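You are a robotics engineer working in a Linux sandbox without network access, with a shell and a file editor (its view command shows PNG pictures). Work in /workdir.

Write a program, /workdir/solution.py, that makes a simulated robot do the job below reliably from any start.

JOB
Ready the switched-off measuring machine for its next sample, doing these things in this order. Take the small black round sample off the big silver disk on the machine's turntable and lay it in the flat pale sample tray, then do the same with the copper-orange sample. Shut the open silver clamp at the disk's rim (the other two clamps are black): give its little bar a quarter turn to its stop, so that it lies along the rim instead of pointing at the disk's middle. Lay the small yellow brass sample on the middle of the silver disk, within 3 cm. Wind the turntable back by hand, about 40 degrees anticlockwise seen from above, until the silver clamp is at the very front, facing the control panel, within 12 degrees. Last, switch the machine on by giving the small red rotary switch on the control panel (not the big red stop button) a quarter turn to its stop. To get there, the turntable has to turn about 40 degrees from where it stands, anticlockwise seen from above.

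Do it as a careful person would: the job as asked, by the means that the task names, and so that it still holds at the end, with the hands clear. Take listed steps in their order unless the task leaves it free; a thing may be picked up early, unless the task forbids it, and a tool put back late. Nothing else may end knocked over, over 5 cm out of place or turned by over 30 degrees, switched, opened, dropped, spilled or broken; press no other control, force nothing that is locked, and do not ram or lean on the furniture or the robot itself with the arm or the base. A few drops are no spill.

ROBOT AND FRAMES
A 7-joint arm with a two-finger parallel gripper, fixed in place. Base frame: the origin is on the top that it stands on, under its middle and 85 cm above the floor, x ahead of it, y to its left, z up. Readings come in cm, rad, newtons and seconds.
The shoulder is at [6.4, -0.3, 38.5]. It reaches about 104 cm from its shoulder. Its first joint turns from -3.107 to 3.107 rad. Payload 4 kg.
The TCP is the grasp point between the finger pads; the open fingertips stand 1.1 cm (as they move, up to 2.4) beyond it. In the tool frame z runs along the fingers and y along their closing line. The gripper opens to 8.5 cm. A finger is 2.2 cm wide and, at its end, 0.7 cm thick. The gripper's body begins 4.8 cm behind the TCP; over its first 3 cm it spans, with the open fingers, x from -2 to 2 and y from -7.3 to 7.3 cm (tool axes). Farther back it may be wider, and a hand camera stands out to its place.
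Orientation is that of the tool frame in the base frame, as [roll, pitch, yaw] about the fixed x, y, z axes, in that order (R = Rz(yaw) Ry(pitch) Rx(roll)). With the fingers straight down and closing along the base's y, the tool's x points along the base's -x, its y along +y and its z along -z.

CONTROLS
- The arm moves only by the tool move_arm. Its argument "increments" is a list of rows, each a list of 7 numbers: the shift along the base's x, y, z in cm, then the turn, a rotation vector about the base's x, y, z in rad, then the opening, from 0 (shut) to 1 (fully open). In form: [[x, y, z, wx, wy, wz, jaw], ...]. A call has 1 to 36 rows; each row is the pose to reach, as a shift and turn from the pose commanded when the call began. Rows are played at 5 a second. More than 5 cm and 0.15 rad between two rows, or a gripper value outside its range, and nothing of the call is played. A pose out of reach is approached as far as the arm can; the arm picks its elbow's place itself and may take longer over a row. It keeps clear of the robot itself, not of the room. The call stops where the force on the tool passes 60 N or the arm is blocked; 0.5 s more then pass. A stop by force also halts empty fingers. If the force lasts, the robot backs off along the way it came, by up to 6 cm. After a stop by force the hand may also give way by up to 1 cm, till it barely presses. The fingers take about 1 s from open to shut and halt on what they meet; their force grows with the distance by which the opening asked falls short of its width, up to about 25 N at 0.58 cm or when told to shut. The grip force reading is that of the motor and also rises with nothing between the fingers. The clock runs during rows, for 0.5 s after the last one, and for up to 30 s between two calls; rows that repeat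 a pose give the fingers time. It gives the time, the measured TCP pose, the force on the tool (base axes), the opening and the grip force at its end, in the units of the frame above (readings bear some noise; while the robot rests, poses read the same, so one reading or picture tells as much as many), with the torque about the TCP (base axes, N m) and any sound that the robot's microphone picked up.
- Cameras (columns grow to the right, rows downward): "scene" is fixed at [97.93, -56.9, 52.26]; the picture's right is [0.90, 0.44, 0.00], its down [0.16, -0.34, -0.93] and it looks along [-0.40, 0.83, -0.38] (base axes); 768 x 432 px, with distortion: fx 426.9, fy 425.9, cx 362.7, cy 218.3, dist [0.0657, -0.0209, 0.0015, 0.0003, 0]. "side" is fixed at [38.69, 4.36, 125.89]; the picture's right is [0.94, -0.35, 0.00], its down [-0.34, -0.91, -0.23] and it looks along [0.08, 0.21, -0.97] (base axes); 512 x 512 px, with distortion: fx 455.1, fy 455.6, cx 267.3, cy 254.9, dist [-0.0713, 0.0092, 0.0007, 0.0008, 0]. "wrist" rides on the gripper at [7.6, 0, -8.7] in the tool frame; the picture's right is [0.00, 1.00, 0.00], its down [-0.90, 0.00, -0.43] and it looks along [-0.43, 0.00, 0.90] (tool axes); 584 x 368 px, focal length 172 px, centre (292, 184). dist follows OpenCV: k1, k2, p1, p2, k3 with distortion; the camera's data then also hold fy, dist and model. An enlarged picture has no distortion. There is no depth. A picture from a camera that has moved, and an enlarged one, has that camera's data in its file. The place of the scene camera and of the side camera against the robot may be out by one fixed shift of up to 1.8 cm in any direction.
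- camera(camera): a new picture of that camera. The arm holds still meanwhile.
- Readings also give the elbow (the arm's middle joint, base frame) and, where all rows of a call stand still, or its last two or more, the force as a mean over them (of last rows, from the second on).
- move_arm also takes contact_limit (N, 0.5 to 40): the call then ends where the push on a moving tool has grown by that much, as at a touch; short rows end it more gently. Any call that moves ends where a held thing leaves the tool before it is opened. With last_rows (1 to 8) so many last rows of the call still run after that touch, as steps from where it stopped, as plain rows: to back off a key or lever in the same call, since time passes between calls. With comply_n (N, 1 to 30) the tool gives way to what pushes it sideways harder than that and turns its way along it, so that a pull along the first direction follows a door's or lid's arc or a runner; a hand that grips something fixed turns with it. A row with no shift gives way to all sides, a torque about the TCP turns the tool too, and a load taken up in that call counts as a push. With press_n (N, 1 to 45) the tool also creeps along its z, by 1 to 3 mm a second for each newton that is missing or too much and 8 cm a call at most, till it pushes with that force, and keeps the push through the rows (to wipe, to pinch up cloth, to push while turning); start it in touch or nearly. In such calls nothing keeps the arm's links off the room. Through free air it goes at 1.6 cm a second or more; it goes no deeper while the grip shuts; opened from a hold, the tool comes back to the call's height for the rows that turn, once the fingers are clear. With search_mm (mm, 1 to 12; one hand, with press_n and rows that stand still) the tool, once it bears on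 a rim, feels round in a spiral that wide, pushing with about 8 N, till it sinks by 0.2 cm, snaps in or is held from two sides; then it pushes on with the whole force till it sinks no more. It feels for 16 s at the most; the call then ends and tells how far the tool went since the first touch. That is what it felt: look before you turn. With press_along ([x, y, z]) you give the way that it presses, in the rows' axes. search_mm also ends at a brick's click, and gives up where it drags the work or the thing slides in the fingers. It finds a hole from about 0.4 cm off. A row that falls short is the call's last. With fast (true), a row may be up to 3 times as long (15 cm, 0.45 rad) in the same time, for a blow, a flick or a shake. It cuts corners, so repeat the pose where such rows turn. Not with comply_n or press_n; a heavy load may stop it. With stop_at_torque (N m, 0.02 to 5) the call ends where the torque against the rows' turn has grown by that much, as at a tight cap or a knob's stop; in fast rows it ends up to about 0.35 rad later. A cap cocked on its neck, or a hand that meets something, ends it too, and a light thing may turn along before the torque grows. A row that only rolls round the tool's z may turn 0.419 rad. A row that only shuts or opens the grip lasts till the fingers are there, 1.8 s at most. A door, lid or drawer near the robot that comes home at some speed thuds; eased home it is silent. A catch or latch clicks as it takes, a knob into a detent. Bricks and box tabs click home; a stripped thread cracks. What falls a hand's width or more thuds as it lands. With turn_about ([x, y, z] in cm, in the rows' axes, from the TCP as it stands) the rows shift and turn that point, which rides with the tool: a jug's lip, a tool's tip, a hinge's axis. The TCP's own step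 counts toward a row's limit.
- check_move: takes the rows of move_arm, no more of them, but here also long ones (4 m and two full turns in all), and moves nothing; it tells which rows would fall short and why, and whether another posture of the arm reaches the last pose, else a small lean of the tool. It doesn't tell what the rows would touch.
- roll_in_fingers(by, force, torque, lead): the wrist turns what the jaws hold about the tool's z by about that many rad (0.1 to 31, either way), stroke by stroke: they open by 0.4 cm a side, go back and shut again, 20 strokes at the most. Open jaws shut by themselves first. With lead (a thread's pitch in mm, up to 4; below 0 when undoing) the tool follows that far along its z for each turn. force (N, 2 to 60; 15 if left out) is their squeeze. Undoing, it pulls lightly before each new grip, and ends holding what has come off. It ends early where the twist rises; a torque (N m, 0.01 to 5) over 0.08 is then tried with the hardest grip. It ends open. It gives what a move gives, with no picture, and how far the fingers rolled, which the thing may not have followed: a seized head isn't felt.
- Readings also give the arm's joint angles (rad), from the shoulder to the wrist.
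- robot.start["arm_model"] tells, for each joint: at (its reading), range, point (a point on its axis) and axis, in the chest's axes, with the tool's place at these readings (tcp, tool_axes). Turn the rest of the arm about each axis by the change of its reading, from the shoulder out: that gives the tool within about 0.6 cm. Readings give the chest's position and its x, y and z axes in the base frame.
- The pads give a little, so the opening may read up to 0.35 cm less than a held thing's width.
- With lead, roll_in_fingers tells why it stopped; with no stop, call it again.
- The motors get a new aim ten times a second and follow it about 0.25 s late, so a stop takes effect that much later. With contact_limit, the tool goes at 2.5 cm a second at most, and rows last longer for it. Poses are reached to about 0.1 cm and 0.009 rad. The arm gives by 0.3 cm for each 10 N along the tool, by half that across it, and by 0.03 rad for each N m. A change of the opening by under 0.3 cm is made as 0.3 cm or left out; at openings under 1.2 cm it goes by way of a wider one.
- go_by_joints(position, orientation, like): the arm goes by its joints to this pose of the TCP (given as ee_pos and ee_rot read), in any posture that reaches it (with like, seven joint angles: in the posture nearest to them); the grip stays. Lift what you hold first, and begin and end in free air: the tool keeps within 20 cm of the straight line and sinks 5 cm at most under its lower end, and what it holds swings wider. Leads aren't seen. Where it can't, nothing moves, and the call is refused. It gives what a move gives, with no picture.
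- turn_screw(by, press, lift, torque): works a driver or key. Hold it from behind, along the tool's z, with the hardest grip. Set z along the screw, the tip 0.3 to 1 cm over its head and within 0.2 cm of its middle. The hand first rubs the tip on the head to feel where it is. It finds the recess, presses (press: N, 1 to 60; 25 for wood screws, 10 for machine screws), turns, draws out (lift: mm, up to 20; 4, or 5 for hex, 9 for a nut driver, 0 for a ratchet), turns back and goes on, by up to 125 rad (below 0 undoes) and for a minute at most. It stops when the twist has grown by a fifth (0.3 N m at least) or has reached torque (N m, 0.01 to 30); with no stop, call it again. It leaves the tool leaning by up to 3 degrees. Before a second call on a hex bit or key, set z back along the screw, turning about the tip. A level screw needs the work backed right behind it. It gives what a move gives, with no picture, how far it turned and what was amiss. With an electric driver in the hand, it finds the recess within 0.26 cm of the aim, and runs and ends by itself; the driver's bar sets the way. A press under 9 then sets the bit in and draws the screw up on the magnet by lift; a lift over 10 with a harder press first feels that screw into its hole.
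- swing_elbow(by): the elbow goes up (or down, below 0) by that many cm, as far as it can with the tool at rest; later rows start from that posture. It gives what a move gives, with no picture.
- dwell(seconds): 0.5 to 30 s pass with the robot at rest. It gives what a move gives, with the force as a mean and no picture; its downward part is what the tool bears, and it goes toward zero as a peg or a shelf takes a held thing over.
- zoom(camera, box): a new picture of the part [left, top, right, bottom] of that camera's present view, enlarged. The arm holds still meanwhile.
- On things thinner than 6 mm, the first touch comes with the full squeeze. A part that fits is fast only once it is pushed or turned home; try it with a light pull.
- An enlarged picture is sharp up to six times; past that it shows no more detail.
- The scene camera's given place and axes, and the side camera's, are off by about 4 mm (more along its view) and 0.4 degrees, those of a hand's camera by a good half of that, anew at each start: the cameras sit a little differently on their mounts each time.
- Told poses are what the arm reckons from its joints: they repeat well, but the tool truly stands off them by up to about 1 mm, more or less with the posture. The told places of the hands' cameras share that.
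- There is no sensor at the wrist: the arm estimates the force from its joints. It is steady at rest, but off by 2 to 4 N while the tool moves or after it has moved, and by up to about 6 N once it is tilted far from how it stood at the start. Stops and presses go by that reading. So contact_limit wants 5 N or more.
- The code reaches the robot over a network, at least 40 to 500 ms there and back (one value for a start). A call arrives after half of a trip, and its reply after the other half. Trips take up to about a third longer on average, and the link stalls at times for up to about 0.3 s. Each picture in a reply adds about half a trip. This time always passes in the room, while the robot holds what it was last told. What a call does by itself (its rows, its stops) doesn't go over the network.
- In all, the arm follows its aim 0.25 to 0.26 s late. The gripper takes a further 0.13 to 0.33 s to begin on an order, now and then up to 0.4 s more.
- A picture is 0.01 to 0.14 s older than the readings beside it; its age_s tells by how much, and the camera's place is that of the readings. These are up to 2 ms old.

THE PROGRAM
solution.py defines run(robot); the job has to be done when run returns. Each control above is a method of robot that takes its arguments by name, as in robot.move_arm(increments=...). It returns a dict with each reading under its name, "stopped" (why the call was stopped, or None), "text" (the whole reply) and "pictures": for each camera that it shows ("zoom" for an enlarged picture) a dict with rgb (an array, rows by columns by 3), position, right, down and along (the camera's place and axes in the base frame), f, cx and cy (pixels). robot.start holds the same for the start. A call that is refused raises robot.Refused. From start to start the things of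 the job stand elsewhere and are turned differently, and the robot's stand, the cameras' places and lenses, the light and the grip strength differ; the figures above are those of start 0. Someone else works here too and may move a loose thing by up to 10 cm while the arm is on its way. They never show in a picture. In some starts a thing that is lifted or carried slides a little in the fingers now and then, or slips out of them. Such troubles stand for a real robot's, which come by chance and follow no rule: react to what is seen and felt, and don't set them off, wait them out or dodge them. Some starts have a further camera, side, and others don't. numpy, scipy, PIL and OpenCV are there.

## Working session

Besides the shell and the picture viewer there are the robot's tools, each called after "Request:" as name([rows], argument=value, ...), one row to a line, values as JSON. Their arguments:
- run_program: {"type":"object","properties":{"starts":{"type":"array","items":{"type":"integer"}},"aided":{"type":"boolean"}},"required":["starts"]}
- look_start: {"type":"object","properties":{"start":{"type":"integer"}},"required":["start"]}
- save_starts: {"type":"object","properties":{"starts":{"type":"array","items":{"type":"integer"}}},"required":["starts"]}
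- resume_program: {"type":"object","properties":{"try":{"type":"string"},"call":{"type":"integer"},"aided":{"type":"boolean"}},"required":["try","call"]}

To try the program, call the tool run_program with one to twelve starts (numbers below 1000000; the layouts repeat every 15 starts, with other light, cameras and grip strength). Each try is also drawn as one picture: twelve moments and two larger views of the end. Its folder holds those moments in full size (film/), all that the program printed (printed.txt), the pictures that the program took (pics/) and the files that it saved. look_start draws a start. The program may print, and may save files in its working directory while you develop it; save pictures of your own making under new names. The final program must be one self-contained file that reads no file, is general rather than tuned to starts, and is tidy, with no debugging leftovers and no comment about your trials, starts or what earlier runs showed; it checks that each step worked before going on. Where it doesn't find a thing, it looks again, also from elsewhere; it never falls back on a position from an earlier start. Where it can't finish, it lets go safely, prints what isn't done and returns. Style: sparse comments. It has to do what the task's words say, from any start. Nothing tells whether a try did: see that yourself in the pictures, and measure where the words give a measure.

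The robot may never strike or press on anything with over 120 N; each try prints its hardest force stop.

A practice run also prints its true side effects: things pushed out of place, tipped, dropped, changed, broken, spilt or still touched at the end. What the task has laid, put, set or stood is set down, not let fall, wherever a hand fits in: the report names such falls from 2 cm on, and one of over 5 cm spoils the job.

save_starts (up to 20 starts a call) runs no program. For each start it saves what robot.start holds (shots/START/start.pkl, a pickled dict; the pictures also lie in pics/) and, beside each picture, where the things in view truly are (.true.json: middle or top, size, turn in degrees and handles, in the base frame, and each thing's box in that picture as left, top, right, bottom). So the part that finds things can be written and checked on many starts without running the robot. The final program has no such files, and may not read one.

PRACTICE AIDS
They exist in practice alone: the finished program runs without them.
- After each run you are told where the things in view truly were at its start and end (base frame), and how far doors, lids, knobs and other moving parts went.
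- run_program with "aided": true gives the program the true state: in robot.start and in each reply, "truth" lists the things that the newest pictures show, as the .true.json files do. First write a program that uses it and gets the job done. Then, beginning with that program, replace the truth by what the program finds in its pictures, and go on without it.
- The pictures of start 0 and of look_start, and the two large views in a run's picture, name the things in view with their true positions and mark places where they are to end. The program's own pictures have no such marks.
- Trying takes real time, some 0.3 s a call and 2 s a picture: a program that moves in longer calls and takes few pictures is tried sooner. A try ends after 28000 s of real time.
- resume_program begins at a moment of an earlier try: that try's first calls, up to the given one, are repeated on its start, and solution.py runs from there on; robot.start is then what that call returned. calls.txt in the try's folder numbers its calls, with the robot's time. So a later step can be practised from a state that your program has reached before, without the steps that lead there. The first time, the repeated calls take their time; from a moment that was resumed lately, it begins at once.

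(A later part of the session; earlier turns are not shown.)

Request:
run_program(starts=[81,82,83,84,85,86], aided=true)

```text
start 81: the program ran to its end; ended at 332 s after 151 calls; force stops 0; side effects: none; picture: runs/037_start81/film.png
truly, at the start (base frame, cm): graphite sample middle [36.8, 60.0, 15.5], turned 0.0 degrees; sample tray middle [89.3, 3.2, 0.5], turned 123.0 degrees; copper sample middle [33.3, 48.9, 15.3], turned -25.0 degrees; front disk clamp middle [25.9, 48.1, 15.2], turned to 90.0 degrees (shut 0.0, open 90.0); brass sample middle [52.7, 0.6, 0.6], turned -82.0 degrees; middle of the circular disk top [36.8, 60.0, 14.8], turned -40.0 degrees; turntable middle [36.8, 60.0, 11.2], turned to -40.0 degrees (shut 0.0, open 360.0); mains switch middle [14.5, 25.7, 4.0], turned to 0.0 degrees (shut 0.0, open 90.0); black sensor lead middle [45.0, 58.0, 38.5]; black filter lead middle [45.6, 59.2, 39.1]; sensor drum middle [51.0, 59.7, 29.1], turned to 0.0 degrees (shut 0.0, open 10.0); black trigger lead middle [20.5, 63.0, 59.9]
truly, at the end (base frame, cm): graphite sample middle [85.6, 5.4, 1.0], turned -41.0 degrees; sample tray middle [89.3, 3.2, 0.5], turned 123.0 degrees; copper sample middle [89.3, 9.0, 0.8], turned -68.0 degrees; front disk clamp middle [25.9, 48.1, 15.2], turned to 90.0 degrees (shut 0.0, open 90.0); brass sample middle [37.1, 59.9, 15.4], turned -39.0 degrees; middle of the circular disk top [36.8, 60.0, 14.8], turned -40.0 degrees; turntable middle [36.8, 60.0, 11.2], turned to -40.0 degrees (shut 0.0, open 360.0); mains switch middle [14.5, 25.7, 4.0], turned to 0.0 degrees (shut 0.0, open 90.0); jog right key middle [37.2, 17.2, 3.5], slid to -0.0 (shut 0.0, open 0.2); jog down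 key middle [33.6, 15.4, 3.5], slid to -0.0 (shut 0.0, open 0.2); jog up key middle [33.6, 19.3, 3.5], slid to -0.0 (shut 0.0, open 0.2); home key middle [43.5, 16.8, 3.5], slid to -0.0 (shut 0.0, open 0.2); jog left key middle [30.0, 17.2, 3.5], slid to -0.0 (shut 0.0, open 0.2); zero key middle [48.5, 16.8, 3.5], slid to -0.0 (shut 0.0, open 0.2); speed dial middle [23.8, 18.7, 4.0], turned to 60.0 degrees (shut 0.0, open 120.0); measure key middle [53.5, 16.8, 3.5], slid to -0.0 (shut 0.0, open 0.2)
truly, parts that move: front disk clamp turns from 0 (shut) to 90 (open) degrees: 90 at the start, 90 to 90 on the way, 90 at the end; turntable turns from 0 (shut) to 360 (open) degrees: -40 at the start, -40 to -40 on the way, -40 at the end; mains switch turns from 0 (shut) to 90 (open) degrees: 0 at the start, 0 to 0 on the way, 0 at the end; sensor drum turns from 0 (shut) to 10 (open) degrees: 0 at the start, 0 to 0 on the way, 0 at the end; jog right key slides from 0 (shut) to 2 (open) mm: -0 at the start, -0 to -0 on the way, -0 at the end; jog down key slides from 0 (shut) to 2 (open) mm: -0 at the start, -0 to -0 on the way, -0 at the end; jog up key slides from 0 (shut) to 2 (open) mm: -0 at the start, -0 to -0 on the way, -0 at the end; home key slides from 0 (shut) to 2 (open) mm: -0 at the start, -0 to -0 on the way, -0 at the end

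start 82: the program ran to its end; ended at 850 s after 368 calls; force stops 0; side effects: sample graphite was dropped, not set down; graphite sample was let fall 7 cm into its place; picture: runs/037_start82/film.png
truly, at the start (base frame, cm): graphite sample middle [36.8, 60.0, 15.5], turned 0.0 degrees; sample tray middle [64.6, 0.0, 0.5], turned 105.0 degrees; copper sample middle [34.7, 69.9, 15.3], turned 114.0 degrees; front disk clamp middle [25.9, 48.1, 15.2], turned to 90.0 degrees (shut 0.0, open 90.0); brass sample middle [81.1, 0.8, 0.6], turned -119.0 degrees; middle of the circular disk top [36.8, 60.0, 14.8], turned -40.0 degrees; turntable middle [36.8, 60.0, 11.2], turned to -40.0 degrees (shut 0.0, open 360.0); mains switch middle [14.5, 25.7, 4.0], turned to 0.0 degrees (shut 0.0, open 90.0); arm head middle [17.0, 65.3, 44.2], slid to 0.0 (shut 0.0, open 7.2); black sensor lead middle [45.0, 58.0, 38.5]; black trigger lead middle [20.5, 63.0, 59.9]; black filter lead middle [45.6, 59.2, 39.1]; grey probe lead middle [19.9, 64.1, 63.9]; grey shutter lead middle [19.8, 65.4, 63.2]; second belt pulley middle [14.4, 49.8, 11.3], turned to 358.1 degrees (shut 0.0, open 360.0); circular disk middle [36.8, 60.0, 14.6], turned -40.0 degrees
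truly, at the end (base frame, cm): graphite sample middle [27.9, 32.4, 3.1], turned -2.0 degrees; sample tray middle [64.6, 0.0, 0.5], turned 105.0 degrees; copper sample middle [63.2, 1.9, 0.8], turned 133.0 degrees; front disk clamp middle [25.9, 48.1, 15.2], turned to 90.0 degrees (shut 0.0, open 90.0); brass sample middle [53.9, -2.7, 0.6], turned 33.0 degrees; middle of the circular disk top [36.8, 60.0, 14.8], turned -40.0 degrees; turntable middle [36.8, 60.0, 11.2], turned to -40.0 degrees (shut 0.0, open 360.0); mains switch middle [14.5, 25.7, 4.0], turned to 0.0 degrees (shut 0.0, open 90.0); steel sample middle [63.2, -6.8, 0.8], turned 105.0 degrees; alumina sample middle [68.4, -2.2, 0.9], turned 105.0 degrees; measure key middle [53.5, 16.8, 3.5], slid to -0.0 (shut 0.0, open 0.2); zero key middle [48.5, 16.8, 3.5], slid to -0.0 (shut 0.0, open 0.2); scan key middle [58.5, 16.8, 3.5], slid to -0.0 (shut 0.0, open 0.2); home key middle [43.5, 16.8, 3.5], slid to -0.0 (shut 0.0, open 0.2); jog right key middle [37.2, 17.2, 3.5], slid to -0.0 (shut 0.0, open 0.2); jog down key middle [33.6, 15.4, 3.5], slid to -0.0 (shut 0.0, open 0.2)
truly, parts that move: front disk clamp turns from 0 (shut) to 90 (open) degrees: 90 at the start, 90 to 90 on the way, 90 at the end; turntable turns from 0 (shut) to 360 (open) degrees: -40 at the start, -40 to -40 on the way, -40 at the end; mains switch turns from 0 (shut) to 90 (open) degrees: 0 at the start, 0 to 0 on the way, 0 at the end; arm head slides from 0 (shut) to 72 (open) mm: 0 at the start, 0 to 0 on the way, 0 at the end; second belt pulley turns from 0 (shut) to 360 (open) degrees: 358.1 at the start, 358.1 to 358.1 on the way, 358.1 at the end; jog right key slides from 0 (shut) to 2 (open) mm: -0 at the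 start, -0 to -0 on the way, -0 at the end; jog down key slides from 0 (shut) to 2 (open) mm: -0 at the start, -0 to -0 on the way, -0 at the end; jog up key slides from 0 (shut) to 2 (open) mm: -0 at the start, -0 to -0 on the way, -0 at the end
^^^^^^^^^^^^^^^^^^^^^^^^^^^^^^^^^^^^^^
  File "<string>", line 6, in _t
  File "solution.py", line 1256, in g
    try: r=f(*a,**k)
           ~^^^^^^^^
  File "solution.py", line 1082, in transfer
    near = self.find_sample(kind, near)
  File "<string>", line 12, in _f
  File "solution.py", line 1256, in g
    try: r=f(*a,**k)
           ~^^^^^^^^
  File "solution.py", line 922, in find_sample
    return self.find_sample(kind, self.under_fingers(0), rescues - 1)
           ~~~~~~~~~~~~~~~~^^^^^^^^^^^^^^^^^^^^^^^^^^^^^^^^^^^^^^^^^^
TypeError: _f() takes 3 positional arguments but 4 were given

start 83: the program ran to its end; ended at 358 s after 172 calls; force stops 0; side effects: none; picture: runs/037_start83/film.png
truly, at the start (base frame, cm): graphite sample middle [41.8, 60.0, 15.5], turned 0.0 degrees; sample tray middle [86.8, 8.0, 0.5], turned -83.0 degrees; copper sample middle [35.3, 54.6, 15.3], turned -51.0 degrees; front disk clamp middle [30.9, 48.1, 15.2], turned to 90.0 degrees (shut 0.0, open 90.0); brass sample middle [68.2, -3.9, 0.6], turned 52.0 degrees; middle of the circular disk top [41.8, 60.0, 14.8], turned -40.0 degrees; turntable middle [41.8, 60.0, 11.2], turned to -40.0 degrees (shut 0.0, open 360.0); mains switch middle [19.5, 25.7, 4.0], turned to 0.0 degrees (shut 0.0, open 90.0); jog down key middle [38.6, 15.4, 3.5], slid to -0.0 (shut 0.0, open 0.2); jog left key middle [35.0, 17.2, 3.5], slid to -0.0 (shut 0.0, open 0.2); jog right key middle [42.2, 17.2, 3.5], slid to -0.0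 (shut 0.0, open 0.2); jog up key middle [38.6, 19.3, 3.5], slid to -0.0 (shut 0.0, open 0.2); speed dial middle [28.8, 18.7, 4.0], turned to 60.0 degrees (shut 0.0, open 120.0)
truly, at the end (base frame, cm): graphite sample middle [87.3, 4.1, 1.0], turned 165.0 degrees; sample tray middle [86.8, 8.0, 0.5], turned -83.0 degrees; copper sample middle [89.5, 8.2, 0.8], turned -100.0 degrees; front disk clamp middle [30.9, 48.1, 15.2], turned to 90.0 degrees (shut 0.0, open 90.0); brass sample middle [41.9, 60.1, 15.4], turned 156.0 degrees; middle of the circular disk top [41.8, 60.0, 14.8], turned -40.0 degrees; turntable middle [41.8, 60.0, 11.2], turned to -40.0 degrees (shut 0.0, open 360.0); mains switch middle [19.5, 25.7, 4.0], turned to 0.0 degrees (shut 0.0, open 90.0); jog right key middle [42.2, 17.2, 3.5], slid to -0.0 (shut 0.0, open 0.2); jog down key middle [38.6, 15.4, 3.5], slid to -0.0 (shut 0.0, open 0.2); jog up key middle [38.6, 19.3, 3.5], slid to -0.0 (shut 0.0, open 0.2); home key middle [48.5, 16.8, 3.5], slid to -0.0 (shut 0.0, open 0.2); jog left key middle [35.0, 17.2, 3.5], slid to -0.0 (shut 0.0, open 0.2); zero key middle [53.5, 16.8, 3.5], slid to -0.0 (shut 0.0, open 0.2); speed dial middle [28.8, 18.7, 4.0], turned to 60.0 degrees (shut 0.0, open 120.0); measure key middle [58.5, 16.8, 3.5], slid to -0.0 (shut 0.0, open 0.2)
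truly, parts that move: front disk clamp turns from 0 (shut) to 90 (open) degrees: 90 at the start, 90 to 90 on the way, 90 at the end; turntable turns from 0 (shut) to 360 (open) degrees: -40 at the start, -40 to -40 on the way, -40 at the end; mains switch turns from 0 (shut) to 90 (open) degrees: 0 at the start, 0 to 0 on the way, 0 at the end; jog down key slides from 0 (shut) to 2 (open) mm: -0 at the start, -0 to -0 on the way, -0 at the end; jog left key slides from 0 (shut) to 2 (open) mm: -0 at the start, -0 to -0 on the way, -0 at the end; jog right key slides from 0 (shut) to 2 (open) mm: -0 at the start, -0 to -0 on the way, -0 at the end; jog up key slides from 0 (shut) to 2 (open) mm: -0 at the start, -0 to -0 on the way, -0 at the end; speed dial turns from 0 (shut) to 120 (open) degrees: 60 at the start, 60 to 60 on the way, 60 at the end

start 84: the program ran to its end; ended at 387 s after 181 calls; force stops 0; side effects: none; picture: runs/037_start84/film.png
truly, at the start (base frame, cm): graphite sample middle [36.8, 60.0, 15.5], turned 0.0 degrees; sample tray middle [87.4, 7.7, 0.5], turned -113.0 degrees; copper sample middle [38.1, 54.2, 15.3], turned 97.0 degrees; front disk clamp middle [25.9, 48.1, 15.2], turned to 90.0 degrees (shut 0.0, open 90.0); brass sample middle [79.2, -9.5, 0.6], turned -142.0 degrees; middle of the circular disk top [36.8, 60.0, 14.8], turned -40.0 degrees; turntable middle [36.8, 60.0, 11.2], turned to -40.0 degrees (shut 0.0, open 360.0); mains switch middle [14.5, 25.7, 4.0], turned to 0.0 degrees (shut 0.0, open 90.0); blue air hose middle [-6.4, 49.7, 19.7]; red air hose middle [-7.3, 51.9, 20.0]; arm head middle [17.0, 65.3, 44.2], slid to 0.0 (shut 0.0, open 7.2); white probe cable middle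 [-7.4, 56.5, 17.6]; second belt pulley middle [14.4, 49.8, 11.3], turned to 358.1 degrees (shut 0.0, open 360.0); black trigger lead middle [20.5, 63.0, 59.9]; grey probe lead middle [19.9, 64.1, 63.9]; grey shutter lead middle [19.8, 65.4, 63.2]
truly, at the end (base frame, cm): graphite sample middle [86.1, 3.9, 1.0], turned -51.0 degrees; sample tray middle [87.4, 7.7, 0.5], turned -113.0 degrees; copper sample middle [90.6, 6.5, 0.8], turned 46.0 degrees; front disk clamp middle [25.9, 48.1, 15.2], turned to 90.0 degrees (shut 0.0, open 90.0); brass sample middle [37.0, 58.2, 15.4], turned -7.0 degrees; middle of the circular disk top [36.8, 60.0, 14.8], turned -40.0 degrees; turntable middle [36.8, 60.0, 11.2], turned to -40.0 degrees (shut 0.0, open 360.0); mains switch middle [14.5, 25.7, 4.0], turned to 0.0 degrees (shut 0.0, open 90.0); jog right key middle [37.2, 17.2, 3.5], slid to -0.0 (shut 0.0, open 0.2); jog down key middle [33.6, 15.4, 3.5], slid to -0.0 (shut 0.0, open 0.2); jog up key middle [33.6, 19.3, 3.5], slid to -0.0 (shut 0.0, open 0.2); home key middle [43.5, 16.8, 3.5], slid to -0.0 (shut 0.0, open 0.2); jog left key middle [30.0, 17.2, 3.5], slid to -0.0 (shut 0.0, open 0.2); zero key middle [48.5, 16.8, 3.5], slid to -0.0 (shut 0.0, open 0.2); speed dial middle [23.8, 18.7, 4.0], turned to 60.0 degrees (shut 0.0, open 120.0); measure key middle [53.5, 16.8, 3.5], slid to -0.0 (shut 0.0, open 0.2)
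truly, parts that move: front disk clamp turns from 0 (shut) to 90 (open) degrees: 90 at the start, 90 to 90 on the way, 90 at the end; turntable turns from 0 (shut) to 360 (open) degrees: -40 at the start, -40 to -40 on the way, -40 at the end; mains switch turns from 0 (shut) to 90 (open) degrees: 0 at the start, 0 to 0 on the way, 0 at the end; arm head slides from 0 (shut) to 72 (open) mm: 0 at the start, 0 to 0 on the way, 0 at the end; second belt pulley turns from 0 (shut) to 360 (open) degrees: 358.1 at the start, 358.1 to 358.1 on the way, 358.1 at the end; jog right key slides from 0 (shut) to 2 (open) mm: -0 at the start, -0 to -0 on the way, -0 at the end; jog down key slides from 0 (shut) to 2 (open) mm: -0 at the start, -0 to -0 on the way, -0 at the end; jog up key slides from 0 (shut) to 2 (open) mm: -0 at the start, -0 to -0 on the way, -0 at the end

start 85: the program ran to its end; ended at 421 s after 225 calls; force stops 0; side effects: sample copper was dropped, not set down; sample graphite was dropped, not set down; sample graphite doesn't lie flat; graphite sample was let fall 6 cm into its place; copper sample was let fall 7 cm into its place; picture: runs/037_start85/film.png
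truly, at the start (base frame, cm): graphite sample middle [36.8, 60.0, 15.5], turned 0.0 degrees; sample tray middle [76.5, 19.7, 0.5], turned 90.0 degrees; copper sample middle [30.2, 53.6, 15.3], turned -54.0 degrees; front disk clamp middle [25.9, 48.1, 15.2], turned to 90.0 degrees (shut 0.0, open 90.0); brass sample middle [64.5, -4.2, 0.6], turned 57.0 degrees; middle of the circular disk top [36.8, 60.0, 14.8], turned -40.0 degrees; turntable middle [36.8, 60.0, 11.2], turned to -40.0 degrees (shut 0.0, open 360.0); mains switch middle [14.5, 25.7, 4.0], turned to 0.0 degrees (shut 0.0, open 90.0); arm head middle [17.0, 65.3, 44.2], slid to 0.0 (shut 0.0, open 7.2); black trigger lead middle [20.5, 63.0, 59.9]; grey probe lead middle [19.9, 64.1, 63.9]; grey shutter lead middle [19.8, 65.4, 63.2]; blue air hose middle [-6.4, 49.7, 19.7]; red air hose middle [-7.3, 51.9, 20.0]; arm carriage middle [6.0, 75.3, 49.8], slid to 0.0 (shut 0.0, open 13.8); white probe cable middle [-7.4, 56.5, 17.6]
truly, at the end (base frame, cm): graphite sample middle [31.6, 31.7, 4.3], turned 79.0 degrees; sample tray middle [76.5, 19.7, 0.5], turned 90.0 degrees; copper sample middle [28.2, 30.6, 2.9], turned -37.0 degrees; front disk clamp middle [25.9, 48.1, 15.2], turned to 90.0 degrees (shut 0.0, open 90.0); brass sample middle [37.0, 59.9, 15.4], turned 123.0 degrees; middle of the circular disk top [36.8, 60.0, 14.8], turned -40.0 degrees; turntable middle [36.8, 60.0, 11.2], turned to -40.0 degrees (shut 0.0, open 360.0); mains switch middle [14.5, 25.7, 4.0], turned to 0.0 degrees (shut 0.0, open 90.0); jog right key middle [37.2, 17.2, 3.5], slid to -0.0 (shut 0.0, open 0.2); jog down key middle [33.6, 15.4, 3.5], slid to -0.0 (shut 0.0, open 0.2); jog up key middle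 [33.6, 19.3, 3.5], slid to -0.0 (shut 0.0, open 0.2); home key middle [43.5, 16.8, 3.5], slid to -0.0 (shut 0.0, open 0.2); jog left key middle [30.0, 17.2, 3.5], slid to -0.0 (shut 0.0, open 0.2); zero key middle [48.5, 16.8, 3.5], slid to -0.0 (shut 0.0, open 0.2); speed dial middle [23.8, 18.7, 4.0], turned to 60.0 degrees (shut 0.0, open 120.0); measure key middle [53.5, 16.8, 3.5], slid to -0.0 (shut 0.0, open 0.2)
truly, parts that move: front disk clamp turns from 0 (shut) to 90 (open) degrees: 90 at the start, 90 to 90 on the way, 90 at the end; turntable turns from 0 (shut) to 360 (open) degrees: -40 at the start, -40 to -40 on the way, -40 at the end; mains switch turns from 0 (shut) to 90 (open) degrees: 0 at the start, 0 to 0 on the way, 0 at the end; arm head slides from 0 (shut) to 72 (open) mm: 0 at the start, 0 to 0 on the way, 0 at the end; arm carriage slides from 0 (shut) to 138 (open) mm: 0 at the start, 0 to 0 on the way, 0 at the end; jog right key slides from 0 (shut) to 2 (open) mm: -0 at the start, -0 to -0 on the way, -0 at the end; jog down key slides from 0 (shut) to 2 (open) mm: -0 at the start, -0 to -0 on the way, -0 at the end; jog up key slides from 0 (shut) to 2 (open) mm: -0 at the start, -0 to -0 on the way, -0 at the end

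start 86: the program ran to its end; ended at 408 s after 194 calls; force stops 0; side effects: sample copper was dropped, not set down; copper sample was let fall 6 cm into its place; picture: runs/037_start86/film.png
truly, at the start (base frame, cm): graphite sample middle [36.8, 60.0, 15.5], turned 0.0 degrees; sample tray middle [75.9, 9.7, 0.5], turned 97.0 degrees; copper sample middle [25.6, 57.6, 15.3], turned -50.0 degrees; front disk clamp middle [25.9, 48.1, 15.2], turned to 90.0 degrees (shut 0.0, open 90.0); brass sample middle [55.1, 10.7, 0.6], turned -49.0 degrees; middle of the circular disk top [36.8, 60.0, 14.8], turned -40.0 degrees; turntable middle [36.8, 60.0, 11.2], turned to -40.0 degrees (shut 0.0, open 360.0); mains switch middle [14.5, 25.7, 4.0], turned to 0.0 degrees (shut 0.0, open 90.0); arm head middle [17.0, 65.3, 44.2], slid to 0.0 (shut 0.0, open 7.2); black trigger lead middle [20.5, 63.0, 59.9]; black sensor lead middle [45.0, 58.0, 38.5]; black filter lead middle [45.6, 59.2, 39.1]; second belt pulley middle [14.4, 49.8, 11.3], turned to 358.1 degrees (shut 0.0, open 360.0); grey probe lead middle [19.9, 64.1, 63.9]; grey shutter lead middle [19.8, 65.4, 63.2]; blue air hose middle [-6.4, 49.7, 19.7]
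truly, at the end (base frame, cm): graphite sample middle [76.1, 13.8, 1.0], turned -46.0 degrees; sample tray middle [75.9, 9.7, 0.5], turned 97.0 degrees; copper sample middle [34.7, 32.4, 2.9], turned -153.0 degrees; front disk clamp middle [25.9, 48.1, 15.2], turned to 90.0 degrees (shut 0.0, open 90.0); brass sample middle [37.2, 60.1, 15.4], turned -13.0 degrees; middle of the circular disk top [36.8, 60.0, 14.8], turned -40.0 degrees; turntable middle [36.8, 60.0, 11.2], turned to -40.0 degrees (shut 0.0, open 360.0); mains switch middle [14.5, 25.7, 4.0], turned to 0.0 degrees (shut 0.0, open 90.0); jog right key middle [37.2, 17.2, 3.5], slid to -0.0 (shut 0.0, open 0.2); jog down key middle [33.6, 15.4, 3.5], slid to -0.0 (shut 0.0, open 0.2); jog up key middle [33.6, 19.3, 3.5], slid to -0.0 (shut 0.0, open 0.2); home key middle [43.5, 16.8, 3.5], slid to -0.0 (shut 0.0, open 0.2); jog left key middle [30.0, 17.2, 3.5], slid to -0.0 (shut 0.0, open 0.2); zero key middle [48.5, 16.8, 3.5], slid to -0.0 (shut 0.0, open 0.2); speed dial middle [23.8, 18.7, 4.0], turned to 60.0 degrees (shut 0.0, open 120.0); measure key middle [53.5, 16.8, 3.5], slid to -0.0 (shut 0.0, open 0.2)
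truly, parts that move: front disk clamp turns from 0 (shut) to 90 (open) degrees: 90 at the start, 90 to 90 on the way, 90 at the end; turntable turns from 0 (shut) to 360 (open) degrees: -40 at the start, -40 to -40 on the way, -40 at the end; mains switch turns from 0 (shut) to 90 (open) degrees: 0 at the start, 0 to 0 on the way, 0 at the end; arm head slides from 0 (shut) to 72 (open) mm: 0 at the start, 0 to 0 on the way, 0 at the end; second belt pulley turns from 0 (shut) to 360 (open) degrees: 358.1 at the start, 358.1 to 358.1 on the way, 358.1 at the end; jog right key slides from 0 (shut) to 2 (open) mm: -0 at the start, -0 to -0 on the way, -0 at the end; jog up key slides from 0 (shut) to 2 (open) mm: -0 at the start, -0 to -0 on the way, -0 at the end; jog down key slides from 0 (shut) to 2 (open) mm: -0 at the start, -0 to -0 on the way, -0 at the end
```

```bash
cd /workdir && for d in $(ls -d runs/*_start8[1-6] | tail -6); do echo == $d; grep -E 'RESULT|TEST DROP|left the tool' $d/log.txt | sed 's/move_arm stopped in row [0-9]*: the held thing left the tool; the commanded pose is now the measured one/SLIP/' | cut -c1-130 | uniq -c -w 30; done
```

```text
== runs/037_start81
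      1    STOP 33 move_arm TEST DROP [ -2.01 -36.98   8.93] 0.0 73.7
      1 RESULT  found black [ -6.9 -29.5   2.4] true [ -7.  -29.3   3.1] 0
      1 RESULT black ok
      1    STOP 77 move_arm TEST DROP [ -2.01 -37.04   8.96] 0.0 175.8
      1 RESULT  found copper [ -6.4 -29.6   2.4] true [ -6.4 -29.5   2.9] 0
      1 RESULT copper ok
      1    STOP 112 move_arm TEST DROP [  9.34 -57.57   8.03] 0.0 256.2
      1    STOP 122 SLIP [  7.34 -66.19   8.54] 2.85 277.1
      1 RESULT brass ok
== runs/037_start82
      1    STOP 33 move_arm TEST DROP [ -2.02 -36.94   9.03] 0.0 69.0
      3 RESULT  found black [ -9.6 -27.5   2.4] true [ -9.6 -27.5   3.1] 180
      2 RESULT  found black [ -9.5 -27.5   2.4] true [ -9.6 -27.5   3.1] 180
      2 RESULT  found black [ -9.6 -27.5   2.4] true [ -9.6 -27.5   3.1] 180
      1 RESULT  found black [ -9.5 -27.5   2.4] true [ -9.6 -27.5   3.1] 180
      1 RESULT black LOST the black sample isn't in its place [ -9.6 -27.5   3.1] 180
      1    STOP 266 move_arm TEST DROP [  0.36 -40.22   8.66] 0.0 627.8
      1 RESULT  found copper [ -5.2 -29.9   2.4] true [ -5.3 -29.9   2.9] 173
      1 RESULT  found copper [ -4.6 -29.8   2.4] true [ -4.6 -29.8   2.9] 180
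      1 RESULT copper ok
      1    STOP 318 move_arm TEST DROP [ -5.09 -25.65  16.32] 0.0 743.8
      1   RESULT clear_gap brass -> True #361 t=850.2 (18.6s)
== runs/037_start83
      1    STOP 35 move_arm TEST DROP [  0.24 -40.22   8.56] 0.0 75.1
      1 RESULT  found black [ -2.6 -38.1   4.1] true [ -2.5 -37.9   4.5] 28
      1    STOP 50 SLIP [ -2.68 -39.65   9.77] 1.96 106.2
      1 RESULT  found black [ -2.6 -38.1   4.1] true [ -2.5 -37.8   4.6] 29
      1    STOP 67 move_arm stopped in row 14: the held thing left the tool; the commanded pose is now the measured on [ 31.94 -53.17  15.
      1 RESULT black ok
      1    STOP 104 move_arm TEST DROP [ -7.84 -25.31  14.76] 0.0 221.7
      1 RESULT  found copper [ -8.3 -29.9   2.4] true [ -8.3 -29.8   2.9] 16
      1 RESULT copper ok
      1    STOP 141 move_arm TEST DROP [ -8.46 -28.    12.48] 0.0 299.4
      1 RESULT  found brass [ -7.4 -28.9   2.4] true [ -7.4 -28.9   3. ] 0
      1 RESULT brass ok
== runs/037_start84
      1    STOP 33 move_arm TEST DROP [ -7.18 -22.63  16.86] 0.0 66.4
      1 RESULT  found black [ -5.6 -17.1  13.1] true [ -5.7 -16.9  13.8] 0
      1    STOP 45 move_arm stopped in row 10: the held thing left the tool; the commanded pose is now the measured on [ 21.19 -51.54  11.
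      1    STOP 56 SLIP [ 17.85 -51.07   5.47] 0.0 120.5
      1 RESULT black ok
      1    STOP 91 move_arm TEST DROP [  2.56 -43.5    8.25] 0.0 197.9
      1 RESULT  found copper [ -3.  -37.9   4.1] true [ -3.1 -37.6   4.4] 29
      1 RESULT copper ok
      1    STOP 144 move_arm TEST DROP [ -8.46 -28.05  12.52] 0.0 319.8
      1 RESULT  found brass [ -6.2 -39.8   3.8] true [ -6.3 -39.6   4. ] 11
      1 RESULT brass ok
== runs/037_start85
      1    STOP 33 move_arm TEST DROP [ -2.   -36.95   8.99] 0.0 65.8
      1   RESULT clear_gap black -> False #71 t=147.4 (3.3s)
      1 RESULT black LOST the black sample isn't in sight [ -4.6 -27.    4.4] 93
      1    STOP 83 move_arm TEST DROP [ -4.14 -33.94  10.15] 0.0 172.7
      8 RESULT  found copper [ -8.7 -29.4   2.4] true [ -8.7 -29.5   2.9] 0
      1 RESULT copper LOST the copper sample isn't in its place [ -8.7 -29.5   2.9] 0
      1    STOP 184 move_arm stopped in row 11: the held thing left the tool; the commanded pose is now the measured on [  9.36 -52.87   7
      1    STOP 196 move_arm TEST DROP [ -3.6  -24.58  17.95] 0.0 366.8
      1 RESULT  found brass [ -6.7 -26.2   9.1] true [ -6.7 -26.2   9.7] 0
      1 RESULT brass ok
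== runs/037_start86
      1    STOP 33 move_arm TEST DROP [  2.52 -43.5    8.22] 0.0 68.9
      1 RESULT  found black [ -1.7 -38.5   4.1] true [ -1.9 -38.1   4.4] 25
      1 RESULT black ok
      1    STOP 73 move_arm TEST DROP [ -2.03 -36.9    9.07] 0.0 166.1
      1 RESULT  found copper [ -2.1 -27.7   2.4] true [ -2.5 -27.5   2.9] 0
      2 RESULT  found copper [ -2.2 -27.5   2.4] true [ -2.5 -27.5   2.9] 0
      1 RESULT  found copper [ -2.3 -27.5   2.4] true [ -2.5 -27.5   2.9] 0
      3 RESULT  found copper [ -2.2 -27.6   2.4] true [ -2.5 -27.5   2.9] 0
      1 RESULT  found copper [ -2.3 -27.5   2.4] true [ -2.5 -27.5   2.9] 0
      1 RESULT copper LOST the copper sample isn't in its place [ -2.5 -27.5   2.9] 0
      1    STOP 164 move_arm TEST DROP [ -4.2  -33.95  10.12] 0.0 357.0
      1 RESULT  found brass [ -0.3 -39.7   3.8] true [ -0.5 -39.7   4.3] 1
      1 RESULT brass ok
```

```bash
cd /workdir; ls; ls runs | tail -20; wc -l src/*.py; cat build.sh
```

```text
__pycache__
aided.py
body.py
build.sh
case306.pkl
case78.pkl
collect.py
d15.pkl
dev.py
drops1.py
drops2.py
drops3.py
drops4.py
ed.py
exp_drop.py
explore_ledge.py
fake.py
final.py
kin.py
lg.py
lib.py
mont.py
old
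pics
rc.py
resume1.py
runs
sheet2.py
shots
solution.py
solution_v27.py
spy.py
src
src_before_cross
src_v27
start0
summ.py
t1.py
t10.py
t11.py
t12.py
t2.py
t3.py
t4.py
t5.py
t6.py
t7.py
t8.py
t9.py
tmp
v0.py
v1.py
v2.py
v3.py
v4.py
v5.py
v6.py
v7.py
v8.py
w0.py
w1.py
w10.py
w11.py
w12.py
w13.py
w14.py
w15.py
w16.py
w17.py
w18.py
w19.py
w2.py
w20.py
w21.py
w22.py
w23.py
w24.py
w25.py
w26.py
w27.py
w28.py
w3.py
w4.py
w5.py
w6.py
w7.py
w8.py
w9.py
x1.py
x10.py
x2.py
x3.py
x4.py
x5.py
x6.py
x7.py
x8.py
x9.py
028_start308
028_start309
028_start310
028_start311
028_start312
030_start306
031_start306
032_start75
032_start76
032_start77
032_start78
034_start78
035_start75
036_start306
037_start81
037_start82
037_start83
037_start84
037_start85
037_start86
  239 src/a_head.py
  160 src/b_hand.py
  313 src/c_eye.py
  497 src/d_job.py
 1209 total
#!/bin/sh
cd /workdir; cat src/a_head.py src/b_hand.py src/c_eye.py src/d_job.py > final.py
if [ "$1" = final ]; then cp final.py solution.py; else cat final.py spy.py > solution.py; [ -n "$1" ] && cat "$1" >> solution.py; fi
python3 -m py_compile solution.py
```

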